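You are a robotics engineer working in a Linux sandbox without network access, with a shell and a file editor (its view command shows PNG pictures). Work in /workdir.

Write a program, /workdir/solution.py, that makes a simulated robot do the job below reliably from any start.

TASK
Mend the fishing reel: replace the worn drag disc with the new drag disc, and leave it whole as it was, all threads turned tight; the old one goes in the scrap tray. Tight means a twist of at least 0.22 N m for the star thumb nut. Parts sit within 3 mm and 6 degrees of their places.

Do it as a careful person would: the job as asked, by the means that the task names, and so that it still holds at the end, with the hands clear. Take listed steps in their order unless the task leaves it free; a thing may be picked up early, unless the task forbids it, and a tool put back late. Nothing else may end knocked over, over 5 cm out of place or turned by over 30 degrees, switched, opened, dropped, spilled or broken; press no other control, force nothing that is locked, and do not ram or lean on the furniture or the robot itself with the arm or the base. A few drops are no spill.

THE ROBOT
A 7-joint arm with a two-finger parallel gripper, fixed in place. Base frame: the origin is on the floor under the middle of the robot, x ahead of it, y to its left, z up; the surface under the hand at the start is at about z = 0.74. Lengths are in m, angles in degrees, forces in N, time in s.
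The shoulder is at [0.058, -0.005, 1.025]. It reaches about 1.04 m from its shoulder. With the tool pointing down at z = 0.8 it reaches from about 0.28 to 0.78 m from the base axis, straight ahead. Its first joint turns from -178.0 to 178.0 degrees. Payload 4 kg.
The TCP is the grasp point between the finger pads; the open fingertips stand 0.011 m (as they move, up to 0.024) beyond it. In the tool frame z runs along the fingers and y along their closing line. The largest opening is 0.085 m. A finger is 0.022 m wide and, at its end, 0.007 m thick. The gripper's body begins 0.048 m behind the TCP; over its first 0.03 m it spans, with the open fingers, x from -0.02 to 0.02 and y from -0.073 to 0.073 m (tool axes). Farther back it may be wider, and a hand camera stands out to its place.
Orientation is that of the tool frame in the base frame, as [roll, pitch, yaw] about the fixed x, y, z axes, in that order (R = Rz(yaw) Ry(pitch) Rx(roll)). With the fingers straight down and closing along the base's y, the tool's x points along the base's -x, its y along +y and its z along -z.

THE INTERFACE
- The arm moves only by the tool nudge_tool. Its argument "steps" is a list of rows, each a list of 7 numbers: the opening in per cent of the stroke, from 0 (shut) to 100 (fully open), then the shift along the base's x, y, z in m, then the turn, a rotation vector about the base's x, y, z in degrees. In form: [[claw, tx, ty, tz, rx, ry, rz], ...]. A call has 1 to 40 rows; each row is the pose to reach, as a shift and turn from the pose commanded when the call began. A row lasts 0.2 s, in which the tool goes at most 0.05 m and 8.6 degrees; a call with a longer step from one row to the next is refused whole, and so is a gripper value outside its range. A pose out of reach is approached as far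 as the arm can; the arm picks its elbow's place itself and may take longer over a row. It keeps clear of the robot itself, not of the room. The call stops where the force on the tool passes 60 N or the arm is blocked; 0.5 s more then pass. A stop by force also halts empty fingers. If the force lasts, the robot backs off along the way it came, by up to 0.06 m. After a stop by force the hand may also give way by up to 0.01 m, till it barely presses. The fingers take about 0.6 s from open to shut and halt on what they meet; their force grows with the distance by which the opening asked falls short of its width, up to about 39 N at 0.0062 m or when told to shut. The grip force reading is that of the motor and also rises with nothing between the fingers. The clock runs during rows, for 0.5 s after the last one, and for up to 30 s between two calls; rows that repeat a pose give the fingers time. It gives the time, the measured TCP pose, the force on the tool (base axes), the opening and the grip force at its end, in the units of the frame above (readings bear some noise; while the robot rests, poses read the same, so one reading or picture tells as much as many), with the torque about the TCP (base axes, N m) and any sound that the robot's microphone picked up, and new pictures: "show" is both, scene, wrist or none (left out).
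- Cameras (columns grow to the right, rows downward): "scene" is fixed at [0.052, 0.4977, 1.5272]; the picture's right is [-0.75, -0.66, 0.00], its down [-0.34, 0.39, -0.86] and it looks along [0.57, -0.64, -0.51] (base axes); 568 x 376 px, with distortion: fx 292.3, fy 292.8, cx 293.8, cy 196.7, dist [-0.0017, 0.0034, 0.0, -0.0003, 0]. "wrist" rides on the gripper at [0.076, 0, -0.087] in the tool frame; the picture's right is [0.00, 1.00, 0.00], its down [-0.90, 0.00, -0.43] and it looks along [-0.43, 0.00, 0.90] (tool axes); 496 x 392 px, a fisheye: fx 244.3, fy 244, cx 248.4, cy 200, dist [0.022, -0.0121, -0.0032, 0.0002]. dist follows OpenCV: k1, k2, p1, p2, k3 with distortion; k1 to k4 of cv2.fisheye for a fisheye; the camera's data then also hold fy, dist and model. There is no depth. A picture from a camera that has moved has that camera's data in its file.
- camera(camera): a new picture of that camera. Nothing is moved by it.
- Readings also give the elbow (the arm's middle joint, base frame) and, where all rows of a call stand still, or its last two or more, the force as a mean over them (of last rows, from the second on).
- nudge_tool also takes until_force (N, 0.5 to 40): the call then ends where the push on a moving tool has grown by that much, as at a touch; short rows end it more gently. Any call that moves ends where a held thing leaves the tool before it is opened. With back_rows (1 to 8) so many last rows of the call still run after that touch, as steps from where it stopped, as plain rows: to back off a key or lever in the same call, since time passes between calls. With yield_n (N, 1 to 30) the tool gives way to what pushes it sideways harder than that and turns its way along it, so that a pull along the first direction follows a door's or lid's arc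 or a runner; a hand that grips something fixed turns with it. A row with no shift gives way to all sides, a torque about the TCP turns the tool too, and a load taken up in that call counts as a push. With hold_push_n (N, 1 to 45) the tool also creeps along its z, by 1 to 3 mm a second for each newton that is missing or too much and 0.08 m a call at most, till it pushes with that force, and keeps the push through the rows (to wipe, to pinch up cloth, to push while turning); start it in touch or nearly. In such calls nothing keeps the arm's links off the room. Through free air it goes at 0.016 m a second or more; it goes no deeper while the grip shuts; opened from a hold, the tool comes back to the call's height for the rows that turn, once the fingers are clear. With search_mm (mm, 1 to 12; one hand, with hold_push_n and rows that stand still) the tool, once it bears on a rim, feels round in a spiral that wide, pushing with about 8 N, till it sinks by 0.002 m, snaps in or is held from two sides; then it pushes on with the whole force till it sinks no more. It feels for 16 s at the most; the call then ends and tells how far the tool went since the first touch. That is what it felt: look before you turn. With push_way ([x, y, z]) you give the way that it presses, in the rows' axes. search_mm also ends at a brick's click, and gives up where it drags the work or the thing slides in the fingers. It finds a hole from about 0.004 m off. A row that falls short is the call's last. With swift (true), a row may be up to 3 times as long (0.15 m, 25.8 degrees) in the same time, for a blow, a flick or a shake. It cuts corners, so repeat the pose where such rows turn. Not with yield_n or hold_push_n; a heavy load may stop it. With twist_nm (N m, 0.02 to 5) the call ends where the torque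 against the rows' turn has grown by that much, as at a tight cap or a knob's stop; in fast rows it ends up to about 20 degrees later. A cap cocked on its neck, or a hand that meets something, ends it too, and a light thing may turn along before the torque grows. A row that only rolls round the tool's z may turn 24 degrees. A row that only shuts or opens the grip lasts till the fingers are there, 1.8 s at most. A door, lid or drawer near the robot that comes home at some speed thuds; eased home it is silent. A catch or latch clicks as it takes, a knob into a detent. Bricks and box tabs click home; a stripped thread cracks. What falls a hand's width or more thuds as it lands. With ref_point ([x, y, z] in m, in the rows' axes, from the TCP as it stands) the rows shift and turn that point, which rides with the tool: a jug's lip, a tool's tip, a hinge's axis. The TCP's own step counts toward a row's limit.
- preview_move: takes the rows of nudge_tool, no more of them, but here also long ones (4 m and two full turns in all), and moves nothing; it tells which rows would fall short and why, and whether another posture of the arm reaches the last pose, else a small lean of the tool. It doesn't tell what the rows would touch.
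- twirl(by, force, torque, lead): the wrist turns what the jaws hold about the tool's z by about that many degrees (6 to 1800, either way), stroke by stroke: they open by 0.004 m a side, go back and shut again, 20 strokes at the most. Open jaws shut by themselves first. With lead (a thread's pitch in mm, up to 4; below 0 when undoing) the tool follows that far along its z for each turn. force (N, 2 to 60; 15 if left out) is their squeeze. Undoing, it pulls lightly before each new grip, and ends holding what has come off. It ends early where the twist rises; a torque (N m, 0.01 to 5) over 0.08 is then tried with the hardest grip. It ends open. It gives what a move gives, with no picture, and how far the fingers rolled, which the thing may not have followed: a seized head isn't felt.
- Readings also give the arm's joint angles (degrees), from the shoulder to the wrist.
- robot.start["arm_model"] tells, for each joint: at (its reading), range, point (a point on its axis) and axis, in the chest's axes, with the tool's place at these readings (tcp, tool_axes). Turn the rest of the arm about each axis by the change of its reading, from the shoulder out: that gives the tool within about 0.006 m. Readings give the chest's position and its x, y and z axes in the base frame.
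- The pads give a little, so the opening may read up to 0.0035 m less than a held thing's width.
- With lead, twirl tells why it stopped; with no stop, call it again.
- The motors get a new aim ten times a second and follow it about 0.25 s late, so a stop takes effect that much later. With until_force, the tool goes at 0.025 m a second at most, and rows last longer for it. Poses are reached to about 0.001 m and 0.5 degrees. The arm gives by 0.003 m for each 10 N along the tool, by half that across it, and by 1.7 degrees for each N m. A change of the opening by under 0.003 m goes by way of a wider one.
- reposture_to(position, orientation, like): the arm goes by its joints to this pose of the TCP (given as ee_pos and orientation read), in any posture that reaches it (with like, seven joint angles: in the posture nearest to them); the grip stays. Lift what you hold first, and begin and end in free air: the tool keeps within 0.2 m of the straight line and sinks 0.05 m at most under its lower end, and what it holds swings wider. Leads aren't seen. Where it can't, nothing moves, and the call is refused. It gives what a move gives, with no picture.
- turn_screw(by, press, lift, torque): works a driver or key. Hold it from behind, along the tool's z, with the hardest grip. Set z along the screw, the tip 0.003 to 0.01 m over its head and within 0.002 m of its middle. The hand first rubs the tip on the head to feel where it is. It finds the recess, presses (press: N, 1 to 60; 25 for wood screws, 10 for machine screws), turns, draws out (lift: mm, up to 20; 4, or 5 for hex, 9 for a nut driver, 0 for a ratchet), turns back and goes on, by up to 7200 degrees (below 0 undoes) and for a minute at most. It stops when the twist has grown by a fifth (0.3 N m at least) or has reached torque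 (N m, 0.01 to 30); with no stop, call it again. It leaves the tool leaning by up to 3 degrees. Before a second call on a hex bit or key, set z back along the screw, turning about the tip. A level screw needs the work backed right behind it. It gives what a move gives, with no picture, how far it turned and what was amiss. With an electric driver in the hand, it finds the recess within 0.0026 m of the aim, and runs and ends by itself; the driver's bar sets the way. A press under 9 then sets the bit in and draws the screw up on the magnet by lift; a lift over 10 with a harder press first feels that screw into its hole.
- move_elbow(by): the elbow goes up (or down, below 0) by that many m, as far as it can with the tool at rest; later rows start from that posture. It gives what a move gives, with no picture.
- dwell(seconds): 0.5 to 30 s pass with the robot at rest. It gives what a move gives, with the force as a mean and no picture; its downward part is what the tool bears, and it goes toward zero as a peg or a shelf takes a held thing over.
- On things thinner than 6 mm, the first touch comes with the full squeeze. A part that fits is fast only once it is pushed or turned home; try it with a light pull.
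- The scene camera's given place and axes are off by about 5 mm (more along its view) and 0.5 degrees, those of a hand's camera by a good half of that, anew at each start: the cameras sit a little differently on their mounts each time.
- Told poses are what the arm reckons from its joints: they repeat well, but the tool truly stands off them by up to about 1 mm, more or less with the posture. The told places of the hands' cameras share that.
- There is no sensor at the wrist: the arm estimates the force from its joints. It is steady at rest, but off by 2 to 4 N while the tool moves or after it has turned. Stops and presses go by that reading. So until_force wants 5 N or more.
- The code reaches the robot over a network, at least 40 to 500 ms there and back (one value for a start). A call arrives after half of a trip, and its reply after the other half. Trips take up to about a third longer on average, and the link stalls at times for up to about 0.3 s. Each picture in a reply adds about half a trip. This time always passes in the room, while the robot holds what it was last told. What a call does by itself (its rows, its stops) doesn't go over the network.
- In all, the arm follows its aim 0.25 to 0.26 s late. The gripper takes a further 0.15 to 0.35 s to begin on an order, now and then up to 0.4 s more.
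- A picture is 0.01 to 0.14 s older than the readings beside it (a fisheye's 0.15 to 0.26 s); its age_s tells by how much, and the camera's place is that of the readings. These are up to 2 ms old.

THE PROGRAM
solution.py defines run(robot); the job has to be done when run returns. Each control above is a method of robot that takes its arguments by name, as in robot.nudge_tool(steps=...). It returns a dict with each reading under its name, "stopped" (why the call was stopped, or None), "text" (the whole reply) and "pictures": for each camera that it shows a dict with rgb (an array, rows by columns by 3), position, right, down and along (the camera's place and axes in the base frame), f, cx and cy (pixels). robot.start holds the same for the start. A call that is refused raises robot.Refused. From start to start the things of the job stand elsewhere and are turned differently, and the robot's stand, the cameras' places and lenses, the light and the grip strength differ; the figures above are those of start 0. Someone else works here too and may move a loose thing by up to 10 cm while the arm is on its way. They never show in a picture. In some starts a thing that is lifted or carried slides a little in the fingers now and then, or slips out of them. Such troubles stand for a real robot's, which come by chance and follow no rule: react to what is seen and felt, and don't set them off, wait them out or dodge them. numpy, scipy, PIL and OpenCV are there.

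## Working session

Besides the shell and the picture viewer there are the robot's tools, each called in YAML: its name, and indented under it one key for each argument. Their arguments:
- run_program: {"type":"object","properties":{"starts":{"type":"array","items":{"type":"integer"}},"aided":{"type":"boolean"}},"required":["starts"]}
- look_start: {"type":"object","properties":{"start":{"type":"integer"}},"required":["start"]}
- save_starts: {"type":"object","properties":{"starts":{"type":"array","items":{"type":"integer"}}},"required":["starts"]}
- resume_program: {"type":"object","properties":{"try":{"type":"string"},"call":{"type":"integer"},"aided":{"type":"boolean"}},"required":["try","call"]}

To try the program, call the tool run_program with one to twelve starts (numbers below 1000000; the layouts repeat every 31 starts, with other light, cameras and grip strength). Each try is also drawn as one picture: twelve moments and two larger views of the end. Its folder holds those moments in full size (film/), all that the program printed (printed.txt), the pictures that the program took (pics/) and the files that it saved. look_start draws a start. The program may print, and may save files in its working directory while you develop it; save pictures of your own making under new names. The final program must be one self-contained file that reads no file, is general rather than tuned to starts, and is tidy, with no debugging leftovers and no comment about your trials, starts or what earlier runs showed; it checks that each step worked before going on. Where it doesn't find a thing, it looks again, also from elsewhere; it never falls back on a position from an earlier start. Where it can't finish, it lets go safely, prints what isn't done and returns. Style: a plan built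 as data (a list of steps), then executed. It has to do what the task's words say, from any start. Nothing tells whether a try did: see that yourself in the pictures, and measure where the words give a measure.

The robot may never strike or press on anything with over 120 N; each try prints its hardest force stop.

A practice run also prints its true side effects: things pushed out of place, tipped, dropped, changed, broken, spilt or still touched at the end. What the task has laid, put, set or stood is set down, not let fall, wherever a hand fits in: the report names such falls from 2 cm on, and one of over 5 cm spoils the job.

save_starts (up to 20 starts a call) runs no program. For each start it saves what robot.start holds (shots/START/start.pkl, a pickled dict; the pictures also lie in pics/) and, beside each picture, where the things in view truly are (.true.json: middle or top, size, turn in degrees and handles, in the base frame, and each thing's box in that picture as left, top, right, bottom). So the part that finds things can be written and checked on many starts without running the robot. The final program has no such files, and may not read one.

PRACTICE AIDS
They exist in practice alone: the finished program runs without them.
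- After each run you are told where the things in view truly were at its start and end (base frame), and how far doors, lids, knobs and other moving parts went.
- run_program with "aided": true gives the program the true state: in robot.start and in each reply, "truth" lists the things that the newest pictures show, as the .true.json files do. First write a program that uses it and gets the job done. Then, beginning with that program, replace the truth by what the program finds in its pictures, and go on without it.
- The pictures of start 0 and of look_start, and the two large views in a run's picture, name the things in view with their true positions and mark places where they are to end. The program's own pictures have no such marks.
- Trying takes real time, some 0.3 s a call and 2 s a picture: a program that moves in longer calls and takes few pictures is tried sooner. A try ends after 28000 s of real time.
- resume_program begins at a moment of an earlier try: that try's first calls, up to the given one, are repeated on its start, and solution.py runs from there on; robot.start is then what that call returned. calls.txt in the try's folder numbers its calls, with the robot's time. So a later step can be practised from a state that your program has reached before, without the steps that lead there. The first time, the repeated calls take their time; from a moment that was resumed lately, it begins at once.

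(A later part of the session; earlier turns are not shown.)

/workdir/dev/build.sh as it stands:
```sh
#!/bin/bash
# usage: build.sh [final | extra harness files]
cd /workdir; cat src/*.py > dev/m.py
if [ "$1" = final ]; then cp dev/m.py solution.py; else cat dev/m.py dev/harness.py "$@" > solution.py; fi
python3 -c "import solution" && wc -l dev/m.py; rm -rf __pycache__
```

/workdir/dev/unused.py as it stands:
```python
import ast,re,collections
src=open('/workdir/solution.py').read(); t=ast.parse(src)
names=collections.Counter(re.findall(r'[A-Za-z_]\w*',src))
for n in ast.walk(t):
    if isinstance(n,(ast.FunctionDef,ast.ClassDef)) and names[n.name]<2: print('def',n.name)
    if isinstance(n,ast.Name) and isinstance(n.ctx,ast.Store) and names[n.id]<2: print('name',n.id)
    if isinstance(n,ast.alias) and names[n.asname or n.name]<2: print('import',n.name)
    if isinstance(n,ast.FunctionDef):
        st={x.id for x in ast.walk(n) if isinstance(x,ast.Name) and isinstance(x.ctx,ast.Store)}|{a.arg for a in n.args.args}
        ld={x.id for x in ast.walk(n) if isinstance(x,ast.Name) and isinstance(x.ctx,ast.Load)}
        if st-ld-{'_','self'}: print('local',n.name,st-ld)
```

run_program:
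  starts: [1014,1019,1001,1005,1015,1016,1020,1023,1003,1009,129,130]
  aided: true

```text
start 1014: the program ran to its end; ended at 990 s after 456 calls; force stops 0; side effects: none; picture: runs/046_start1014/film.png
truly, at the start (base frame, m): reel spool middle [0.558, 0.375, 0.799], turned -45.0 degrees; new drag disc middle [0.395, 0.36, 0.744], turned 178.0 degrees; pressure plate middle [0.558, 0.375, 0.826], turned -45.0 degrees; star thumb nut middle [0.558, 0.375, 0.839], turned -45.0 degrees; spindle cap middle [0.558, 0.375, 0.856], turned -45.0 degrees; reel scrap top [0.535, 0.217, 0.744], turned -46.0 degrees
truly, at the end (base frame, m): reel spool middle [0.558, 0.375, 0.799], turned -45.0 degrees; new drag disc middle [0.559, 0.375, 0.815], turned 178.0 degrees; pressure plate middle [0.559, 0.374, 0.826], turned -45.0 degrees; star thumb nut middle [0.558, 0.375, 0.839], turned -118.0 degrees; spindle cap middle [0.558, 0.375, 0.856], turned -60.0 degrees; worn drag disc middle [0.537, 0.218, 0.748], turned -63.0 degrees; reel scrap top [0.535, 0.217, 0.744], turned -46.0 degrees; scrap tray middle [0.535, 0.217, 0.751], turned -46.0 degrees
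TWIST [0.4, 0.31, 0.33] 0.05 0.0 0.0432 0.8391 False
TWIST [0.47, 0.39, 0.44] 0.03 0.0 0.0432 0.8385 False
TWIST [0.39, 0.28, 0.33] 0.04 -0.0 0.0432 0.838 False
TWIST [0.41, 0.33, 0.26] 0.1 0.0 0.0432 0.8373 False
TWIST [0.31, 0.35, 0.44] -0.0 0.0 0.0432 0.8368 False
TWIST [0.31, 0.26, 0.33] 0.02 0.0 0.0432 0.8361 False
TWIST [0.37, 0.38, 0.3] 0.08 0.0 0.0432 0.8354 False
TWIST [0.33, 0.28, 0.22] 0.02 0.29 0.0432 0.8343 False
TWIST [0.31, 0.31, 0.33] 0.01 0.0 0.0432 0.8338 False
TWIST [0.37, 0.37, 0.36] 0.01 0.0 0.0432 0.8331 False
TWIST [0.38, 0.31, 0.34] 0.24 0.24 0.0432 0.833 False
TWIST [0.65, 0.52, 0.57] 0.48 0.41 0.0432 0.833 False
TWIST [0.62, 0.79, 0.89] 0.6 0.06 0.0437 0.833 False
TWIST [0.9, 1.0, 0.83] 0.72 0.71 0.0439 0.833 True
The reel is mended, with its nut tight at about 0.71 N m, and the worn disc lies in the scrap tray.
cpu 16 calls 456 clock 989.4

start 1019: the program ran to its end; ended at 786 s after 383 calls; force stops 0; side effects: none; picture: runs/046_start1019/film.png
truly, at the start (base frame, m): reel spool middle [0.558, 0.446, 0.799], turned -45.0 degrees; new drag disc middle [0.466, 0.417, 0.744], turned -121.0 degrees; pressure plate middle [0.558, 0.446, 0.826], turned -45.0 degrees; star thumb nut middle [0.558, 0.446, 0.839], turned -45.0 degrees; spindle cap middle [0.558, 0.446, 0.856], turned -45.0 degrees; worn drag disc middle [0.558, 0.446, 0.815], turned -45.0 degrees; reel scrap top [0.518, 0.277, 0.744], turned -70.0 degrees; scrap tray middle [0.518, 0.277, 0.751], turned -70.0 degrees
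truly, at the end (base frame, m): reel spool middle [0.559, 0.446, 0.799], turned -45.0 degrees; new drag disc middle [0.559, 0.446, 0.815], turned -121.0 degrees; pressure plate middle [0.558, 0.446, 0.826], turned -45.0 degrees; star thumb nut middle [0.558, 0.446, 0.839], turned -174.0 degrees; spindle cap middle [0.558, 0.446, 0.856], turned -46.0 degrees; worn drag disc middle [0.519, 0.279, 0.748], turned -45.0 degrees; reel scrap top [0.518, 0.277, 0.744], turned -70.0 degrees; scrap tray middle [0.518, 0.277, 0.751], turned -70.0 degrees
TWIST [0.46, 0.52, 0.49] 0.79 0.82 0.0435 0.833 True
The reel is mended, with its nut tight at about 0.81 N m, and the worn disc lies in the scrap tray.
cpu 16 calls 383 clock 786.1

start 1001: the program ran to its end; ended at 1036 s after 436 calls; force stops 0; side effects: none; picture: runs/046_start1001/film.png
truly, at the start (base frame, m): reel spool middle [0.558, 0.375, 0.799], turned -45.0 degrees; new drag disc middle [0.452, 0.445, 0.744], turned 173.0 degrees; pressure plate middle [0.558, 0.375, 0.826], turned -45.0 degrees; star thumb nut middle [0.558, 0.375, 0.839], turned -45.0 degrees; spindle cap middle [0.558, 0.375, 0.856], turned -45.0 degrees; worn drag disc middle [0.558, 0.375, 0.815], turned -45.0 degrees; reel scrap top [0.712, 0.208, 0.744], turned -8.0 degrees; coil pin middle [0.219, 0.651, 0.768], turned -45.0 degrees; mosquito coil middle [0.275, 0.707, 0.778], turned -45.0 degrees; coil rest middle [0.251, 0.682, 0.761], turned -45.0 degrees
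truly, at the end (base frame, m): reel spool middle [0.558, 0.375, 0.799], turned -45.0 degrees; new drag disc middle [0.558, 0.375, 0.815], turned -158.0 degrees; pressure plate middle [0.559, 0.376, 0.826], turned -46.0 degrees; star thumb nut middle [0.558, 0.375, 0.839], turned -113.0 degrees; spindle cap middle [0.558, 0.375, 0.856], turned -45.0 degrees; worn drag disc middle [0.712, 0.209, 0.748], turned -30.0 degrees; reel scrap top [0.712, 0.208, 0.744], turned -8.0 degrees; scrap tray middle [0.712, 0.208, 0.751], turned -8.0 degrees; reel leaflet middle [0.801, 0.445, 0.873], turned -39.0 degrees
TWIST [0.44, 0.42, 0.39] -0.0 0.0 0.0433 0.8392 False
TWIST [0.25, 0.28, 0.34] -0.04 0.0 0.0433 0.8378 False
TWIST [0.29, 0.32, 0.27] 0.13 0.0 0.0433 0.8373 False
TWIST [0.29, 0.31, 0.32] -0.02 0.0 0.0433 0.8368 False
TWIST [0.33, 0.41, 0.5] -0.04 0.29 0.0433 0.8356 False
TWIST [0.29, 0.17, 0.2] 0.06 0.0 0.0433 0.8348 False
TWIST [0.35, 0.41, 0.36] 0.01 0.0 0.0433 0.8343 False
TWIST [0.33, 0.45, 0.44] 0.19 0.35 0.0433 0.833 False
TWIST [0.46, 0.55, 0.38] 0.25 0.06 0.0433 0.833 False
TWIST [0.64, 0.68, 0.63] 0.7 0.88 0.0435 0.833 True
The reel is mended, with its nut tight at about 0.79 N m, and the worn disc lies in the scrap tray.
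cpu 16 calls 436 clock 1036.1

start 1005: the program ran to its end; ended at 879 s after 428 calls; force stops 0; side effects: none; picture: runs/046_start1005/film.png
truly, at the start (base frame, m): reel spool middle [0.56, -0.03, 0.799], turned -90.0 degrees; new drag disc middle [0.581, 0.135, 0.744], turned 148.0 degrees; pressure plate middle [0.56, -0.03, 0.826], turned -90.0 degrees; star thumb nut middle [0.56, -0.03, 0.839], turned -90.0 degrees; spindle cap middle [0.56, -0.03, 0.856], turned -90.0 degrees; worn drag disc middle [0.56, -0.03, 0.815], turned -90.0 degrees; reel scrap top [0.456, -0.239, 0.744], turned -72.0 degrees; scrap tray middle [0.456, -0.239, 0.751], turned -72.0 degrees
truly, at the end (base frame, m): reel spool middle [0.56, -0.03, 0.799], turned -90.0 degrees; new drag disc middle [0.56, -0.029, 0.815], turned 145.0 degrees; pressure plate middle [0.561, -0.03, 0.826], turned -90.0 degrees; star thumb nut middle [0.56, -0.03, 0.839], turned -38.0 degrees; spindle cap middle [0.56, -0.03, 0.856], turned -90.0 degrees; worn drag disc middle [0.458, -0.238, 0.748], turned -90.0 degrees; reel scrap top [0.456, -0.239, 0.744], turned -72.0 degrees; scrap tray middle [0.456, -0.239, 0.751], turned -72.0 degrees
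TWIST [0.1, 0.1, 0.19] -0.09 0.0 0.0433 0.838 False
TWIST [0.23, 0.21, 0.28] 0.03 0.0 0.0433 0.8351 False
TWIST [0.52, 0.73, 0.8] 0.69 0.76 0.0437 0.833 True
The reel is mended, with its nut tight at about 0.73 N m, and the worn disc lies in the scrap tray.
cpu 22 calls 428 clock 879.3

start 1015: the program ran to its end; ended at 843 s after 415 calls; force stops 0; side effects: none; picture: runs/046_start1015/film.png
truly, at the start (base frame, m): reel spool middle [0.18, 0.61, 0.799], turned 0.0 degrees; new drag disc middle [0.056, 0.642, 0.744], turned -172.0 degrees; pressure plate middle [0.18, 0.61, 0.826], turned 0.0 degrees; star thumb nut middle [0.18, 0.61, 0.839], turned 0.0 degrees; spindle cap middle [0.18, 0.61, 0.856], turned 0.0 degrees; worn drag disc middle [0.18, 0.61, 0.815], turned 0.0 degrees; reel scrap top [0.421, 0.557, 0.744], turned 40.0 degrees
truly, at the end (base frame, m): reel spool middle [0.18, 0.61, 0.799], turned 0.0 degrees; new drag disc middle [0.18, 0.61, 0.815], turned 172.0 degrees; pressure plate middle [0.18, 0.611, 0.826], turned 0.0 degrees; star thumb nut middle [0.18, 0.61, 0.839], turned -10.0 degrees; spindle cap middle [0.18, 0.61, 0.856], turned 1.0 degrees; worn drag disc middle [0.419, 0.559, 0.748], turned 15.0 degrees; reel scrap top [0.421, 0.557, 0.744], turned 40.0 degrees; scrap tray middle [0.421, 0.557, 0.751], turned 40.0 degrees
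TWIST [0.4, 0.42, 0.43] 0.22 0.29 0.0432 0.833 False
TWIST [0.38, 0.31, 0.4] 0.31 0.47 0.0432 0.833 False
TWIST [0.64, 0.28, 0.64] 0.49 0.65 0.0435 0.833 False
TWIST [0.73, 0.67, 0.82] 0.76 0.65 0.0435 0.833 True
The reel is mended, with its nut tight at about 0.70 N m, and the worn disc lies in the scrap tray.
cpu 19 calls 415 clock 843.2

start 1016: the program ran to its end; ended at 781 s after 379 calls; force stops 0; side effects: none; picture: runs/046_start1016/film.png
truly, at the start (base frame, m): reel spool middle [0.56, -0.03, 0.799], turned -90.0 degrees; new drag disc middle [0.476, 0.091, 0.744], turned -103.0 degrees; pressure plate middle [0.56, -0.03, 0.826], turned -90.0 degrees; star thumb nut middle [0.56, -0.03, 0.839], turned -90.0 degrees; spindle cap middle [0.56, -0.03, 0.856], turned -90.0 degrees; worn drag disc middle [0.56, -0.03, 0.815], turned -90.0 degrees; reel scrap top [0.585, -0.261, 0.744], turned -111.0 degrees; scrap tray middle [0.585, -0.261, 0.751], turned -111.0 degrees
truly, at the end (base frame, m): reel spool middle [0.56, -0.03, 0.799], turned -90.0 degrees; new drag disc middle [0.56, -0.03, 0.815], turned -106.0 degrees; pressure plate middle [0.56, -0.03, 0.826], turned -90.0 degrees; star thumb nut middle [0.56, -0.03, 0.839], turned -163.0 degrees; spindle cap middle [0.56, -0.03, 0.856], turned -121.0 degrees; worn drag disc middle [0.586, -0.261, 0.748], turned -90.0 degrees; reel scrap top [0.585, -0.261, 0.744], turned -111.0 degrees; scrap tray middle [0.585, -0.261, 0.751], turned -111.0 degrees
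TWIST [0.49, 0.24, 0.4] 0.62 0.65 0.0437 0.833 True
The reel is mended, with its nut tight at about 0.63 N m, and the worn disc lies in the scrap tray.
cpu 16 calls 379 clock 781.1

start 1020: the program ran to its end; ended at 781 s after 379 calls; force stops 0; side effects: none; picture: runs/046_start1020/film.png
truly, at the start (base frame, m): reel spool middle [0.558, 0.375, 0.799], turned -45.0 degrees; new drag disc middle [0.383, 0.38, 0.744], turned 148.0 degrees; pressure plate middle [0.558, 0.375, 0.826], turned -45.0 degrees; star thumb nut middle [0.558, 0.375, 0.839], turned -45.0 degrees; spindle cap middle [0.558, 0.375, 0.856], turned -45.0 degrees; worn drag disc middle [0.558, 0.375, 0.815], turned -45.0 degrees; reel scrap top [0.679, 0.201, 0.744], turned -23.0 degrees
truly, at the end (base frame, m): reel spool middle [0.558, 0.375, 0.799], turned -45.0 degrees; new drag disc middle [0.558, 0.375, 0.815], turned 152.0 degrees; pressure plate middle [0.559, 0.375, 0.826], turned -45.0 degrees; star thumb nut middle [0.558, 0.375, 0.839], turned -115.0 degrees; spindle cap middle [0.558, 0.375, 0.856], turned -44.0 degrees; worn drag disc middle [0.68, 0.202, 0.748], turned -45.0 degrees; reel scrap top [0.679, 0.201, 0.744], turned -23.0 degrees; scrap tray middle [0.679, 0.201, 0.751], turned -23.0 degrees
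TWIST [0.46, 0.32, 0.41] 0.65 1.0 0.0437 0.833 True
The reel is mended, with its nut tight at about 0.82 N m, and the worn disc lies in the scrap tray.
cpu 16 calls 379 clock 781.3

start 1023: the program ran to its end; ended at 868 s after 432 calls; force stops 0; side effects: none; picture: runs/046_start1023/film.png
truly, at the start (base frame, m): reel spool middle [0.61, -0.08, 0.799], turned -90.0 degrees; new drag disc middle [0.483, 0.136, 0.744], turned -70.0 degrees; pressure plate middle [0.61, -0.08, 0.826], turned -90.0 degrees; star thumb nut middle [0.61, -0.08, 0.839], turned -90.0 degrees; spindle cap middle [0.61, -0.08, 0.856], turned -90.0 degrees; worn drag disc middle [0.61, -0.08, 0.815], turned -90.0 degrees; reel scrap top [0.624, -0.277, 0.744], turned -81.0 degrees; scrap tray middle [0.624, -0.277, 0.751], turned -81.0 degrees
truly, at the end (base frame, m): reel spool middle [0.61, -0.08, 0.799], turned -90.0 degrees; new drag disc middle [0.611, -0.08, 0.815], turned -71.0 degrees; pressure plate middle [0.61, -0.08, 0.826], turned -90.0 degrees; star thumb nut middle [0.61, -0.08, 0.839], turned -163.0 degrees; spindle cap middle [0.61, -0.08, 0.856], turned -90.0 degrees; worn drag disc middle [0.626, -0.277, 0.748], turned -78.0 degrees; reel scrap top [0.624, -0.277, 0.744], turned -81.0 degrees; scrap tray middle [0.624, -0.277, 0.751], turned -81.0 degrees; reel leaflet middle [0.912, -0.214, 0.873], turned -89.0 degrees
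Trouble in the step 'put the new drag disc on': the new drag disc slipped out of the fingers
TWIST [0.35, 0.43, 0.36] 0.08 0.0 0.0435 0.839 False
TWIST [0.24, 0.38, 0.41] -0.04 0.0 0.0432 0.8343 False
TWIST [0.4, 0.34, 0.3] 0.28 0.35 0.0432 0.833 False
TWIST [0.34, 0.55, 0.47] 0.29 0.35 0.0432 0.833 False
TWIST [0.5, 0.56, 0.67] 0.45 0.65 0.0432 0.833 False
TWIST [0.67, 0.69, 0.77] 0.54 1.0 0.0435 0.833 True
The reel is mended, with its nut tight at about 0.77 N m, and the worn disc lies in the scrap tray.
cpu 19 calls 432 clock 867.6

start 1003: the program ran to its end; ended at 966 s after 459 calls; force stops 0; side effects: none; picture: runs/046_start1003/film.png
truly, at the start (base frame, m): reel spool middle [0.18, 0.61, 0.799], turned 0.0 degrees; new drag disc middle [0.16, 0.524, 0.744], turned -57.0 degrees; pressure plate middle [0.18, 0.61, 0.826], turned 0.0 degrees; star thumb nut middle [0.18, 0.61, 0.839], turned 0.0 degrees; spindle cap middle [0.18, 0.61, 0.856], turned 0.0 degrees; worn drag disc middle [0.18, 0.61, 0.815], turned 0.0 degrees; reel scrap top [0.349, 0.48, 0.744], turned 13.0 degrees; scrap tray middle [0.349, 0.48, 0.751], turned 13.0 degrees
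truly, at the end (base frame, m): reel spool middle [0.18, 0.61, 0.799], turned 0.0 degrees; new drag disc middle [0.181, 0.61, 0.815], turned 125.0 degrees; pressure plate middle [0.18, 0.611, 0.826], turned 3.0 degrees; star thumb nut middle [0.18, 0.61, 0.839], turned -69.0 degrees; spindle cap middle [0.18, 0.61, 0.856], turned 0.0 degrees; worn drag disc middle [0.35, 0.481, 0.748], turned 0.0 degrees; reel scrap top [0.349, 0.48, 0.744], turned 13.0 degrees; scrap tray middle [0.349, 0.48, 0.751], turned 13.0 degrees
Trouble in the step 'lift the pressure plate off and set it aside': the pressure plate slipped out of the fingers
Trouble in the step 'put the pressure plate back': the fingers missed the pressure plate
TWIST [0.32, 0.39, 0.44] 0.05 0.29 0.043 0.8388 False
TWIST [0.27, 0.22, 0.28] -0.02 0.0 0.0437 0.8371 False
TWIST [0.26, 0.16, 0.02] 0.13 0.0 0.043 0.8339 False
TWIST [0.5, 0.5, 0.3] 0.24 0.0 0.043 0.833 False
TWIST [0.54, 0.57, 0.66] 0.31 0.41 0.043 0.833 False
TWIST [0.53, 0.61, 0.72] 0.54 0.65 0.0437 0.833 False
TWIST [0.73, 1.01, 0.9] 0.73 0.71 0.0437 0.833 True
The reel is mended, with its nut tight at about 0.72 N m, and the worn disc lies in the scrap tray.
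cpu 22 calls 459 clock 966.1

start 1009: the program ran to its end; ended at 985 s after 426 calls; force stops 0; side effects: none; picture: runs/046_start1009/film.png
truly, at the start (base frame, m): reel spool middle [0.71, -0.13, 0.799], turned -90.0 degrees; new drag disc middle [0.637, 0.0, 0.744], turned -151.0 degrees; pressure plate middle [0.71, -0.13, 0.826], turned -90.0 degrees; star thumb nut middle [0.71, -0.13, 0.839], turned -90.0 degrees; spindle cap middle [0.71, -0.13, 0.856], turned -90.0 degrees; worn drag disc middle [0.71, -0.13, 0.815], turned -90.0 degrees; reel scrap top [0.577, -0.201, 0.744], turned -66.0 degrees
truly, at the end (base frame, m): reel spool middle [0.71, -0.13, 0.799], turned -90.0 degrees; new drag disc middle [0.71, -0.129, 0.815], turned -143.0 degrees; pressure plate middle [0.711, -0.13, 0.826], turned -90.0 degrees; star thumb nut middle [0.71, -0.13, 0.839], turned 139.0 degrees; spindle cap middle [0.71, -0.13, 0.856], turned 13.0 degrees; worn drag disc middle [0.578, -0.201, 0.748], turned -90.0 degrees; reel scrap top [0.577, -0.201, 0.744], turned -66.0 degrees; scrap tray middle [0.577, -0.201, 0.751], turned -66.0 degrees
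TWIST [0.47, 0.46, 0.52] 0.36 0.35 0.0432 0.833 False
TWIST [0.52, 0.46, 0.58] 0.47 0.76 0.0435 0.833 False
TWIST [0.46, 0.66, 0.85] 0.67 0.76 0.0435 0.833 True
Trouble in the step 'put the spindle cap back and press it home': the fingers missed the spindle cap
The reel is mended, with its nut tight at about 0.72 N m, and the worn disc lies in the scrap tray.
cpu 20 calls 426 clock 984.8

start 129: the program ran to its end; ended at 966 s after 411 calls; force stops 0; side effects: none; picture: runs/046_start129/film.png
truly, at the start (base frame, m): reel spool middle [0.558, 0.446, 0.799], turned -45.0 degrees; new drag disc middle [0.332, 0.456, 0.744], turned 139.0 degrees; pressure plate middle [0.558, 0.446, 0.826], turned -45.0 degrees; star thumb nut middle [0.558, 0.446, 0.839], turned -45.0 degrees; spindle cap middle [0.558, 0.446, 0.856], turned -45.0 degrees; worn drag disc middle [0.558, 0.446, 0.815], turned -45.0 degrees; reel scrap top [0.554, 0.249, 0.744], turned -66.0 degrees; scrap tray middle [0.554, 0.249, 0.751], turned -66.0 degrees
truly, at the end (base frame, m): reel spool middle [0.558, 0.446, 0.799], turned -45.0 degrees; new drag disc middle [0.559, 0.446, 0.815], turned 81.0 degrees; pressure plate middle [0.559, 0.446, 0.826], turned -45.0 degrees; star thumb nut middle [0.558, 0.446, 0.839], turned -111.0 degrees; spindle cap middle [0.558, 0.446, 0.856], turned -44.0 degrees; worn drag disc middle [0.555, 0.249, 0.748], turned -44.0 degrees; reel scrap top [0.554, 0.249, 0.744], turned -66.0 degrees; scrap tray middle [0.554, 0.249, 0.751], turned -66.0 degrees
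Trouble in the step 'put the new drag disc on': the fingers missed the new drag disc
TWIST [0.22, 0.19, 0.25] -0.05 0.0 0.0431 0.8335 False
TWIST [0.34, 0.47, 0.54] 0.49 0.53 0.0431 0.833 False
TWIST [0.59, 0.61, 0.68] 0.66 0.71 0.0435 0.833 True
The reel is mended, with its nut tight at about 0.68 N m, and the worn disc lies in the scrap tray.
cpu 20 calls 411 clock 966.3

start 130: the program ran to its end; ended at 996 s after 408 calls; force stops 0; side effects: none; picture: runs/046_start130/film.png
truly, at the start (base frame, m): reel spool middle [0.523, 0.481, 0.799], turned -45.0 degrees; new drag disc middle [0.378, 0.596, 0.744], turned -16.0 degrees; pressure plate middle [0.523, 0.481, 0.826], turned -45.0 degrees; star thumb nut middle [0.523, 0.481, 0.839], turned -45.0 degrees; spindle cap middle [0.523, 0.481, 0.856], turned -45.0 degrees; worn drag disc middle [0.523, 0.481, 0.815], turned -45.0 degrees; reel scrap top [0.6, 0.317, 0.744], turned -67.0 degrees
truly, at the end (base frame, m): reel spool middle [0.523, 0.481, 0.799], turned -45.0 degrees; new drag disc middle [0.524, 0.481, 0.815], turned -16.0 degrees; pressure plate middle [0.524, 0.481, 0.826], turned -45.0 degrees; star thumb nut middle [0.523, 0.481, 0.839], turned -112.0 degrees; spindle cap middle [0.523, 0.481, 0.856], turned -45.0 degrees; worn drag disc middle [0.602, 0.317, 0.748], turned -45.0 degrees; reel scrap top [0.6, 0.317, 0.744], turned -67.0 degrees; scrap tray middle [0.6, 0.317, 0.751], turned -67.0 degrees; reel leaflet middle [0.787, 0.531, 0.873], turned -63.0 degrees
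TWIST [0.27, 0.18, 0.32] 0.24 0.41 0.0432 0.833 False
TWIST [0.45, 0.61, 0.8] 0.52 0.76 0.0432 0.833 True
The reel is mended, with its nut tight at about 0.64 N m, and the worn disc lies in the scrap tray.
cpu 21 calls 408 clock 996.1
```

```bash
cd /workdir && dev/build.sh final && awk 'length>100{print FILENAME": "FNR}' solution.py; python3 dev/unused.py; grep -n "print(\|open(\|truth\|pickle" solution.py; cp solution.py dev/final_v3.py
```

```text
1567 dev/m.py
def run
257:        # An overexposed channel is in truth brighter than it reads, so a tone has two bounds.
685:    def is_open(self, thing, pose):
995:        in_the_open = outline.thing is not TRAY and self.table.is_open(outline.thing, pose)
1188:                                           or self.table.is_open(part, self.where[part])):
1555:            print(f"Trouble in the step '{name}': {trouble}")
1564:            print("Not done:", "; ".join(name for name, *_ in PLAN[index:]))
1566:    print(f"The reel is mended, with its nut tight at about {mender.twist:.2f} N m,",
```

run_program:
  starts: [1024,1025,1026,1027,1028,1029,1030,1031,1032,1033,1034,1035]

```text
start 1024: the program ran to its end; ended at 832 s after 408 calls; force stops 0; side effects: none; picture: runs/047_start1024/film.png
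truly, at the start (base frame, m): reel spool middle [0.488, 0.446, 0.799], turned -45.0 degrees; new drag disc middle [0.372, 0.561, 0.744], turned -2.0 degrees; pressure plate middle [0.488, 0.446, 0.826], turned -45.0 degrees; star thumb nut middle [0.488, 0.446, 0.839], turned -45.0 degrees; spindle cap middle [0.488, 0.446, 0.856], turned -45.0 degrees; worn drag disc middle [0.488, 0.446, 0.815], turned -45.0 degrees; reel scrap top [0.642, 0.291, 0.744], turned -78.0 degrees
truly, at the end (base frame, m): reel spool middle [0.488, 0.446, 0.799], turned -45.0 degrees; new drag disc middle [0.488, 0.446, 0.815], turned -2.0 degrees; pressure plate middle [0.487, 0.445, 0.826], turned -46.0 degrees; star thumb nut middle [0.488, 0.446, 0.839], turned -178.0 degrees; spindle cap middle [0.488, 0.446, 0.856], turned -45.0 degrees; worn drag disc middle [0.643, 0.292, 0.748], turned -60.0 degrees; reel scrap top [0.642, 0.291, 0.744], turned -78.0 degrees; scrap tray middle [0.642, 0.291, 0.751], turned -78.0 degrees; reel leaflet middle [0.774, 0.53, 0.873], turned -42.0 degrees
The reel is mended, with its nut tight at about 0.75 N m, and the worn disc lies in the scrap tray.

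start 1025: the program ran to its end; ended at 862 s after 403 calls; force stops 0; side effects: none; picture: runs/047_start1025/film.png
truly, at the start (base frame, m): reel spool middle [0.594, 0.339, 0.799], turned -45.0 degrees; new drag disc middle [0.537, 0.486, 0.744], turned -51.0 degrees; pressure plate middle [0.594, 0.339, 0.826], turned -45.0 degrees; star thumb nut middle [0.594, 0.339, 0.839], turned -45.0 degrees; spindle cap middle [0.594, 0.339, 0.856], turned -45.0 degrees; worn drag disc middle [0.594, 0.339, 0.815], turned -45.0 degrees; reel scrap top [0.626, 0.179, 0.744], turned -43.0 degrees
truly, at the end (base frame, m): reel spool middle [0.594, 0.339, 0.799], turned -45.0 degrees; new drag disc middle [0.594, 0.34, 0.815], turned -51.0 degrees; pressure plate middle [0.594, 0.339, 0.826], turned -46.0 degrees; star thumb nut middle [0.594, 0.339, 0.839], turned -113.0 degrees; spindle cap middle [0.594, 0.339, 0.856], turned -45.0 degrees; worn drag disc middle [0.626, 0.181, 0.748], turned -45.0 degrees; reel scrap top [0.626, 0.179, 0.744], turned -43.0 degrees; scrap tray middle [0.626, 0.179, 0.751], turned -43.0 degrees
The reel is mended, with its nut tight at about 0.69 N m, and the worn disc lies in the scrap tray.

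start 1026: the program ran to its end; ended at 894 s after 387 calls; force stops 0; side effects: none; picture: runs/047_start1026/film.png
truly, at the start (base frame, m): reel spool middle [0.18, 0.61, 0.799], turned 0.0 degrees; new drag disc middle [0.151, 0.432, 0.744], turned 126.0 degrees; pressure plate middle [0.18, 0.61, 0.826], turned 0.0 degrees; star thumb nut middle [0.18, 0.61, 0.839], turned 0.0 degrees; spindle cap middle [0.18, 0.61, 0.856], turned 0.0 degrees; worn drag disc middle [0.18, 0.61, 0.815], turned 0.0 degrees; reel scrap top [0.328, 0.513, 0.744], turned 5.0 degrees; scrap tray middle [0.328, 0.513, 0.751], turned 5.0 degrees
truly, at the end (base frame, m): reel spool middle [0.18, 0.61, 0.799], turned 0.0 degrees; new drag disc middle [0.18, 0.611, 0.815], turned 126.0 degrees; pressure plate middle [0.18, 0.61, 0.826], turned 0.0 degrees; star thumb nut middle [0.18, 0.61, 0.839], turned 53.0 degrees; spindle cap middle [0.18, 0.61, 0.856], turned 20.0 degrees; worn drag disc middle [0.328, 0.516, 0.748], turned 0.0 degrees; reel scrap top [0.328, 0.513, 0.744], turned 5.0 degrees; scrap tray middle [0.328, 0.513, 0.751], turned 5.0 degrees
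Trouble in the step 'unscrew the star thumb nut and set it aside': the star thumb nut slipped out of the fingers
The reel is mended, with its nut tight at about 0.63 N m, and the worn disc lies in the scrap tray.

start 1027: the program ran to its end; ended at 871 s after 401 calls; force stops 0; side effects: none; picture: runs/047_start1027/film.png
truly, at the start (base frame, m): reel spool middle [0.61, -0.18, 0.799], turned -90.0 degrees; new drag disc middle [0.398, -0.216, 0.744], turned 124.0 degrees; pressure plate middle [0.61, -0.18, 0.826], turned -90.0 degrees; star thumb nut middle [0.61, -0.18, 0.839], turned -90.0 degrees; spindle cap middle [0.61, -0.18, 0.856], turned -90.0 degrees; worn drag disc middle [0.61, -0.18, 0.815], turned -90.0 degrees; reel scrap top [0.625, -0.418, 0.744], turned -110.0 degrees
truly, at the end (base frame, m): reel spool middle [0.61, -0.18, 0.799], turned -90.0 degrees; new drag disc middle [0.61, -0.181, 0.815], turned 119.0 degrees; pressure plate middle [0.61, -0.181, 0.826], turned -86.0 degrees; star thumb nut middle [0.61, -0.18, 0.839], turned -160.0 degrees; spindle cap middle [0.61, -0.18, 0.856], turned -89.0 degrees; worn drag disc middle [0.628, -0.419, 0.748], turned -135.0 degrees; reel scrap top [0.625, -0.418, 0.744], turned -110.0 degrees; scrap tray middle [0.625, -0.418, 0.751], turned -110.0 degrees
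Trouble in the step 'unscrew the star thumb nut and set it aside': the star thumb nut slipped out of the fingers
Trouble in the step 'put the new drag disc on': the fingers missed the new drag disc
The reel is mended, with its nut tight at about 0.71 N m, and the worn disc lies in the scrap tray.

start 1028: the program ran to its end; ended at 936 s after 457 calls; force stops 0; side effects: none; picture: runs/047_start1028/film.png
truly, at the start (base frame, m): reel spool middle [0.558, 0.446, 0.799], turned -45.0 degrees; new drag disc middle [0.332, 0.456, 0.744], turned 139.0 degrees; pressure plate middle [0.558, 0.446, 0.826], turned -45.0 degrees; star thumb nut middle [0.558, 0.446, 0.839], turned -45.0 degrees; spindle cap middle [0.558, 0.446, 0.856], turned -45.0 degrees; worn drag disc middle [0.558, 0.446, 0.815], turned -45.0 degrees; reel scrap top [0.554, 0.249, 0.744], turned -66.0 degrees; scrap tray middle [0.554, 0.249, 0.751], turned -66.0 degrees
truly, at the end (base frame, m): reel spool middle [0.558, 0.446, 0.799], turned -45.0 degrees; new drag disc middle [0.558, 0.445, 0.815], turned 139.0 degrees; pressure plate middle [0.559, 0.446, 0.826], turned -41.0 degrees; star thumb nut middle [0.558, 0.446, 0.839], turned 126.0 degrees; spindle cap middle [0.558, 0.446, 0.856], turned -45.0 degrees; worn drag disc middle [0.556, 0.25, 0.748], turned -16.0 degrees; reel scrap top [0.554, 0.249, 0.744], turned -66.0 degrees; scrap tray middle [0.554, 0.249, 0.751], turned -66.0 degrees
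Trouble in the step 'put the pressure plate back': the pressure plate slipped out of the fingers
Trouble in the step 'put the star thumb nut back and turn it tight': the star thumb nut slipped out of the fingers
The reel is mended, with its nut tight at about 0.76 N m, and the worn disc lies in the scrap tray.

start 1029: the program ran to its end; ended at 958 s after 414 calls; force stops 0; side effects: none; picture: runs/047_start1029/film.png
truly, at the start (base frame, m): reel spool middle [0.523, 0.481, 0.799], turned -45.0 degrees; new drag disc middle [0.378, 0.596, 0.744], turned -16.0 degrees; pressure plate middle [0.523, 0.481, 0.826], turned -45.0 degrees; star thumb nut middle [0.523, 0.481, 0.839], turned -45.0 degrees; spindle cap middle [0.523, 0.481, 0.856], turned -45.0 degrees; worn drag disc middle [0.523, 0.481, 0.815], turned -45.0 degrees; reel scrap top [0.6, 0.318, 0.744], turned -67.0 degrees; scrap tray middle [0.6, 0.318, 0.751], turned -67.0 degrees
truly, at the end (base frame, m): reel spool middle [0.523, 0.481, 0.799], turned -45.0 degrees; new drag disc middle [0.523, 0.482, 0.815], turned -16.0 degrees; pressure plate middle [0.523, 0.482, 0.826], turned -46.0 degrees; star thumb nut middle [0.523, 0.481, 0.839], turned 2.0 degrees; spindle cap middle [0.523, 0.481, 0.856], turned -44.0 degrees; worn drag disc middle [0.602, 0.319, 0.748], turned -45.0 degrees; reel scrap top [0.6, 0.318, 0.744], turned -67.0 degrees; scrap tray middle [0.6, 0.318, 0.751], turned -67.0 degrees; reel leaflet middle [0.787, 0.531, 0.873], turned -63.0 degrees
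The reel is mended, with its nut tight at about 0.80 N m, and the worn disc lies in the scrap tray.

start 1030: the program ran to its end; ended at 802 s after 390 calls; force stops 0; side effects: none; picture: runs/047_start1030/film.png
truly, at the start (base frame, m): reel spool middle [0.629, 0.375, 0.799], turned -45.0 degrees; new drag disc middle [0.487, 0.453, 0.744], turned 65.0 degrees; pressure plate middle [0.629, 0.375, 0.826], turned -45.0 degrees; star thumb nut middle [0.629, 0.375, 0.839], turned -45.0 degrees; spindle cap middle [0.629, 0.375, 0.856], turned -45.0 degrees; worn drag disc middle [0.629, 0.375, 0.815], turned -45.0 degrees; reel scrap top [0.686, 0.165, 0.744], turned -50.0 degrees; scrap tray middle [0.686, 0.165, 0.751], turned -50.0 degrees
truly, at the end (base frame, m): reel spool middle [0.629, 0.375, 0.799], turned -45.0 degrees; new drag disc middle [0.63, 0.375, 0.815], turned 89.0 degrees; pressure plate middle [0.63, 0.375, 0.826], turned -41.0 degrees; star thumb nut middle [0.629, 0.375, 0.839], turned -174.0 degrees; spindle cap middle [0.629, 0.375, 0.856], turned -45.0 degrees; worn drag disc middle [0.688, 0.166, 0.748], turned -45.0 degrees; reel scrap top [0.686, 0.165, 0.744], turned -50.0 degrees; scrap tray middle [0.686, 0.165, 0.751], turned -50.0 degrees
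Trouble in the step 'lift the pressure plate off and set it aside': the pressure plate slipped out of the fingers
The reel is mended, with its nut tight at about 0.70 N m, and the worn disc lies in the scrap tray.

start 1031: the program ran to its end; ended at 803 s after 411 calls; force stops 0; side effects: none; picture: runs/047_start1031/film.png
truly, at the start (base frame, m): reel spool middle [0.23, 0.61, 0.799], turned 0.0 degrees; new drag disc middle [0.217, 0.421, 0.744], turned -95.0 degrees; pressure plate middle [0.23, 0.61, 0.826], turned 0.0 degrees; star thumb nut middle [0.23, 0.61, 0.839], turned 0.0 degrees; spindle cap middle [0.23, 0.61, 0.856], turned 0.0 degrees; worn drag disc middle [0.23, 0.61, 0.815], turned 0.0 degrees; reel scrap top [0.448, 0.684, 0.744], turned -5.0 degrees
truly, at the end (base frame, m): reel spool middle [0.23, 0.61, 0.799], turned 0.0 degrees; new drag disc middle [0.231, 0.61, 0.815], turned -90.0 degrees; pressure plate middle [0.23, 0.611, 0.826], turned 0.0 degrees; star thumb nut middle [0.23, 0.61, 0.839], turned -72.0 degrees; spindle cap middle [0.23, 0.61, 0.856], turned -24.0 degrees; worn drag disc middle [0.449, 0.687, 0.748], turned 23.0 degrees; reel scrap top [0.448, 0.684, 0.744], turned -5.0 degrees; scrap tray middle [0.448, 0.684, 0.751], turned -5.0 degrees; reel leaflet middle [0.345, 0.871, 0.873], turned 5.0 degrees
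The reel is mended, with its nut tight at about 0.84 N m, and the worn disc lies in the scrap tray.

start 1032: the program ran to its end; ended at 895 s after 411 calls; force stops 0; side effects: none; picture: runs/047_start1032/film.png
truly, at the start (base frame, m): reel spool middle [0.558, 0.375, 0.799], turned -45.0 degrees; new drag disc middle [0.452, 0.445, 0.744], turned 173.0 degrees; pressure plate middle [0.558, 0.375, 0.826], turned -45.0 degrees; star thumb nut middle [0.558, 0.375, 0.839], turned -45.0 degrees; spindle cap middle [0.558, 0.375, 0.856], turned -45.0 degrees; worn drag disc middle [0.558, 0.375, 0.815], turned -45.0 degrees; reel scrap top [0.712, 0.208, 0.744], turned -8.0 degrees
truly, at the end (base frame, m): reel spool middle [0.558, 0.375, 0.799], turned -45.0 degrees; new drag disc middle [0.559, 0.375, 0.815], turned -158.0 degrees; pressure plate middle [0.559, 0.375, 0.826], turned -46.0 degrees; star thumb nut middle [0.558, 0.375, 0.839], turned -178.0 degrees; spindle cap middle [0.558, 0.375, 0.856], turned -44.0 degrees; worn drag disc middle [0.713, 0.209, 0.748], turned -29.0 degrees; reel scrap top [0.712, 0.208, 0.744], turned -8.0 degrees; scrap tray middle [0.712, 0.208, 0.751], turned -8.0 degrees; reel leaflet middle [0.801, 0.445, 0.873], turned -39.0 degrees
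The reel is mended, with its nut tight at about 0.83 N m, and the worn disc lies in the scrap tray.

start 1033: the program ran to its end; ended at 830 s after 386 calls; force stops 0; side effects: none; picture: runs/047_start1033/film.png
truly, at the start (base frame, m): reel spool middle [0.56, -0.23, 0.799], turned -90.0 degrees; new drag disc middle [0.395, -0.3, 0.744], turned -51.0 degrees; pressure plate middle [0.56, -0.23, 0.826], turned -90.0 degrees; star thumb nut middle [0.56, -0.23, 0.839], turned -90.0 degrees; spindle cap middle [0.56, -0.23, 0.856], turned -90.0 degrees; worn drag disc middle [0.56, -0.23, 0.815], turned -90.0 degrees; reel scrap top [0.513, -0.417, 0.744], turned -87.0 degrees; scrap tray middle [0.513, -0.417, 0.751], turned -87.0 degrees
truly, at the end (base frame, m): reel spool middle [0.56, -0.23, 0.799], turned -90.0 degrees; new drag disc middle [0.56, -0.23, 0.815], turned -50.0 degrees; pressure plate middle [0.56, -0.229, 0.826], turned -90.0 degrees; star thumb nut middle [0.56, -0.23, 0.839], turned 139.0 degrees; spindle cap middle [0.56, -0.23, 0.856], turned -90.0 degrees; worn drag disc middle [0.515, -0.416, 0.748], turned -109.0 degrees; reel scrap top [0.513, -0.417, 0.744], turned -87.0 degrees; scrap tray middle [0.513, -0.417, 0.751], turned -87.0 degrees
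The reel is mended, with its nut tight at about 0.66 N m, and the worn disc lies in the scrap tray.

start 1034: the program ran to its end; ended at 930 s after 385 calls; force stops 0; side effects: none; picture: runs/047_start1034/film.png
truly, at the start (base frame, m): reel spool middle [0.18, 0.61, 0.799], turned 0.0 degrees; new drag disc middle [0.16, 0.524, 0.744], turned -57.0 degrees; pressure plate middle [0.18, 0.61, 0.826], turned 0.0 degrees; star thumb nut middle [0.18, 0.61, 0.839], turned 0.0 degrees; spindle cap middle [0.18, 0.61, 0.856], turned 0.0 degrees; worn drag disc middle [0.18, 0.61, 0.815], turned 0.0 degrees; reel scrap top [0.349, 0.48, 0.744], turned 13.0 degrees
truly, at the end (base frame, m): reel spool middle [0.18, 0.61, 0.799], turned 0.0 degrees; new drag disc middle [0.18, 0.611, 0.815], turned 125.0 degrees; pressure plate middle [0.179, 0.61, 0.826], turned 0.0 degrees; star thumb nut middle [0.18, 0.61, 0.839], turned -66.0 degrees; spindle cap middle [0.18, 0.61, 0.856], turned 1.0 degrees; worn drag disc middle [0.349, 0.482, 0.748], turned 0.0 degrees; reel scrap top [0.349, 0.48, 0.744], turned 13.0 degrees; scrap tray middle [0.349, 0.48, 0.751], turned 13.0 degrees
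The reel is mended, with its nut tight at about 0.70 N m, and the worn disc lies in the scrap tray.

start 1035: the program ran to its end; ended at 876 s after 400 calls; force stops 0; side effects: none; picture: runs/047_start1035/film.png
truly, at the start (base frame, m): reel spool middle [0.61, -0.08, 0.799], turned -90.0 degrees; new drag disc middle [0.504, -0.025, 0.744], turned 15.0 degrees; pressure plate middle [0.61, -0.08, 0.826], turned -90.0 degrees; star thumb nut middle [0.61, -0.08, 0.839], turned -90.0 degrees; spindle cap middle [0.61, -0.08, 0.856], turned -90.0 degrees; worn drag disc middle [0.61, -0.08, 0.815], turned -90.0 degrees; reel scrap top [0.465, -0.199, 0.744], turned -105.0 degrees; scrap tray middle [0.465, -0.199, 0.751], turned -105.0 degrees
truly, at the end (base frame, m): reel spool middle [0.61, -0.08, 0.799], turned -90.0 degrees; new drag disc middle [0.611, -0.08, 0.815], turned 12.0 degrees; pressure plate middle [0.611, -0.08, 0.826], turned -91.0 degrees; star thumb nut middle [0.61, -0.08, 0.839], turned -159.0 degrees; spindle cap middle [0.61, -0.08, 0.856], turned -90.0 degrees; worn drag disc middle [0.466, -0.2, 0.748], turned -91.0 degrees; reel scrap top [0.465, -0.199, 0.744], turned -105.0 degrees; scrap tray middle [0.465, -0.199, 0.751], turned -105.0 degrees
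The reel is mended, with its nut tight at about 0.61 N m, and the worn disc lies in the scrap tray.
```

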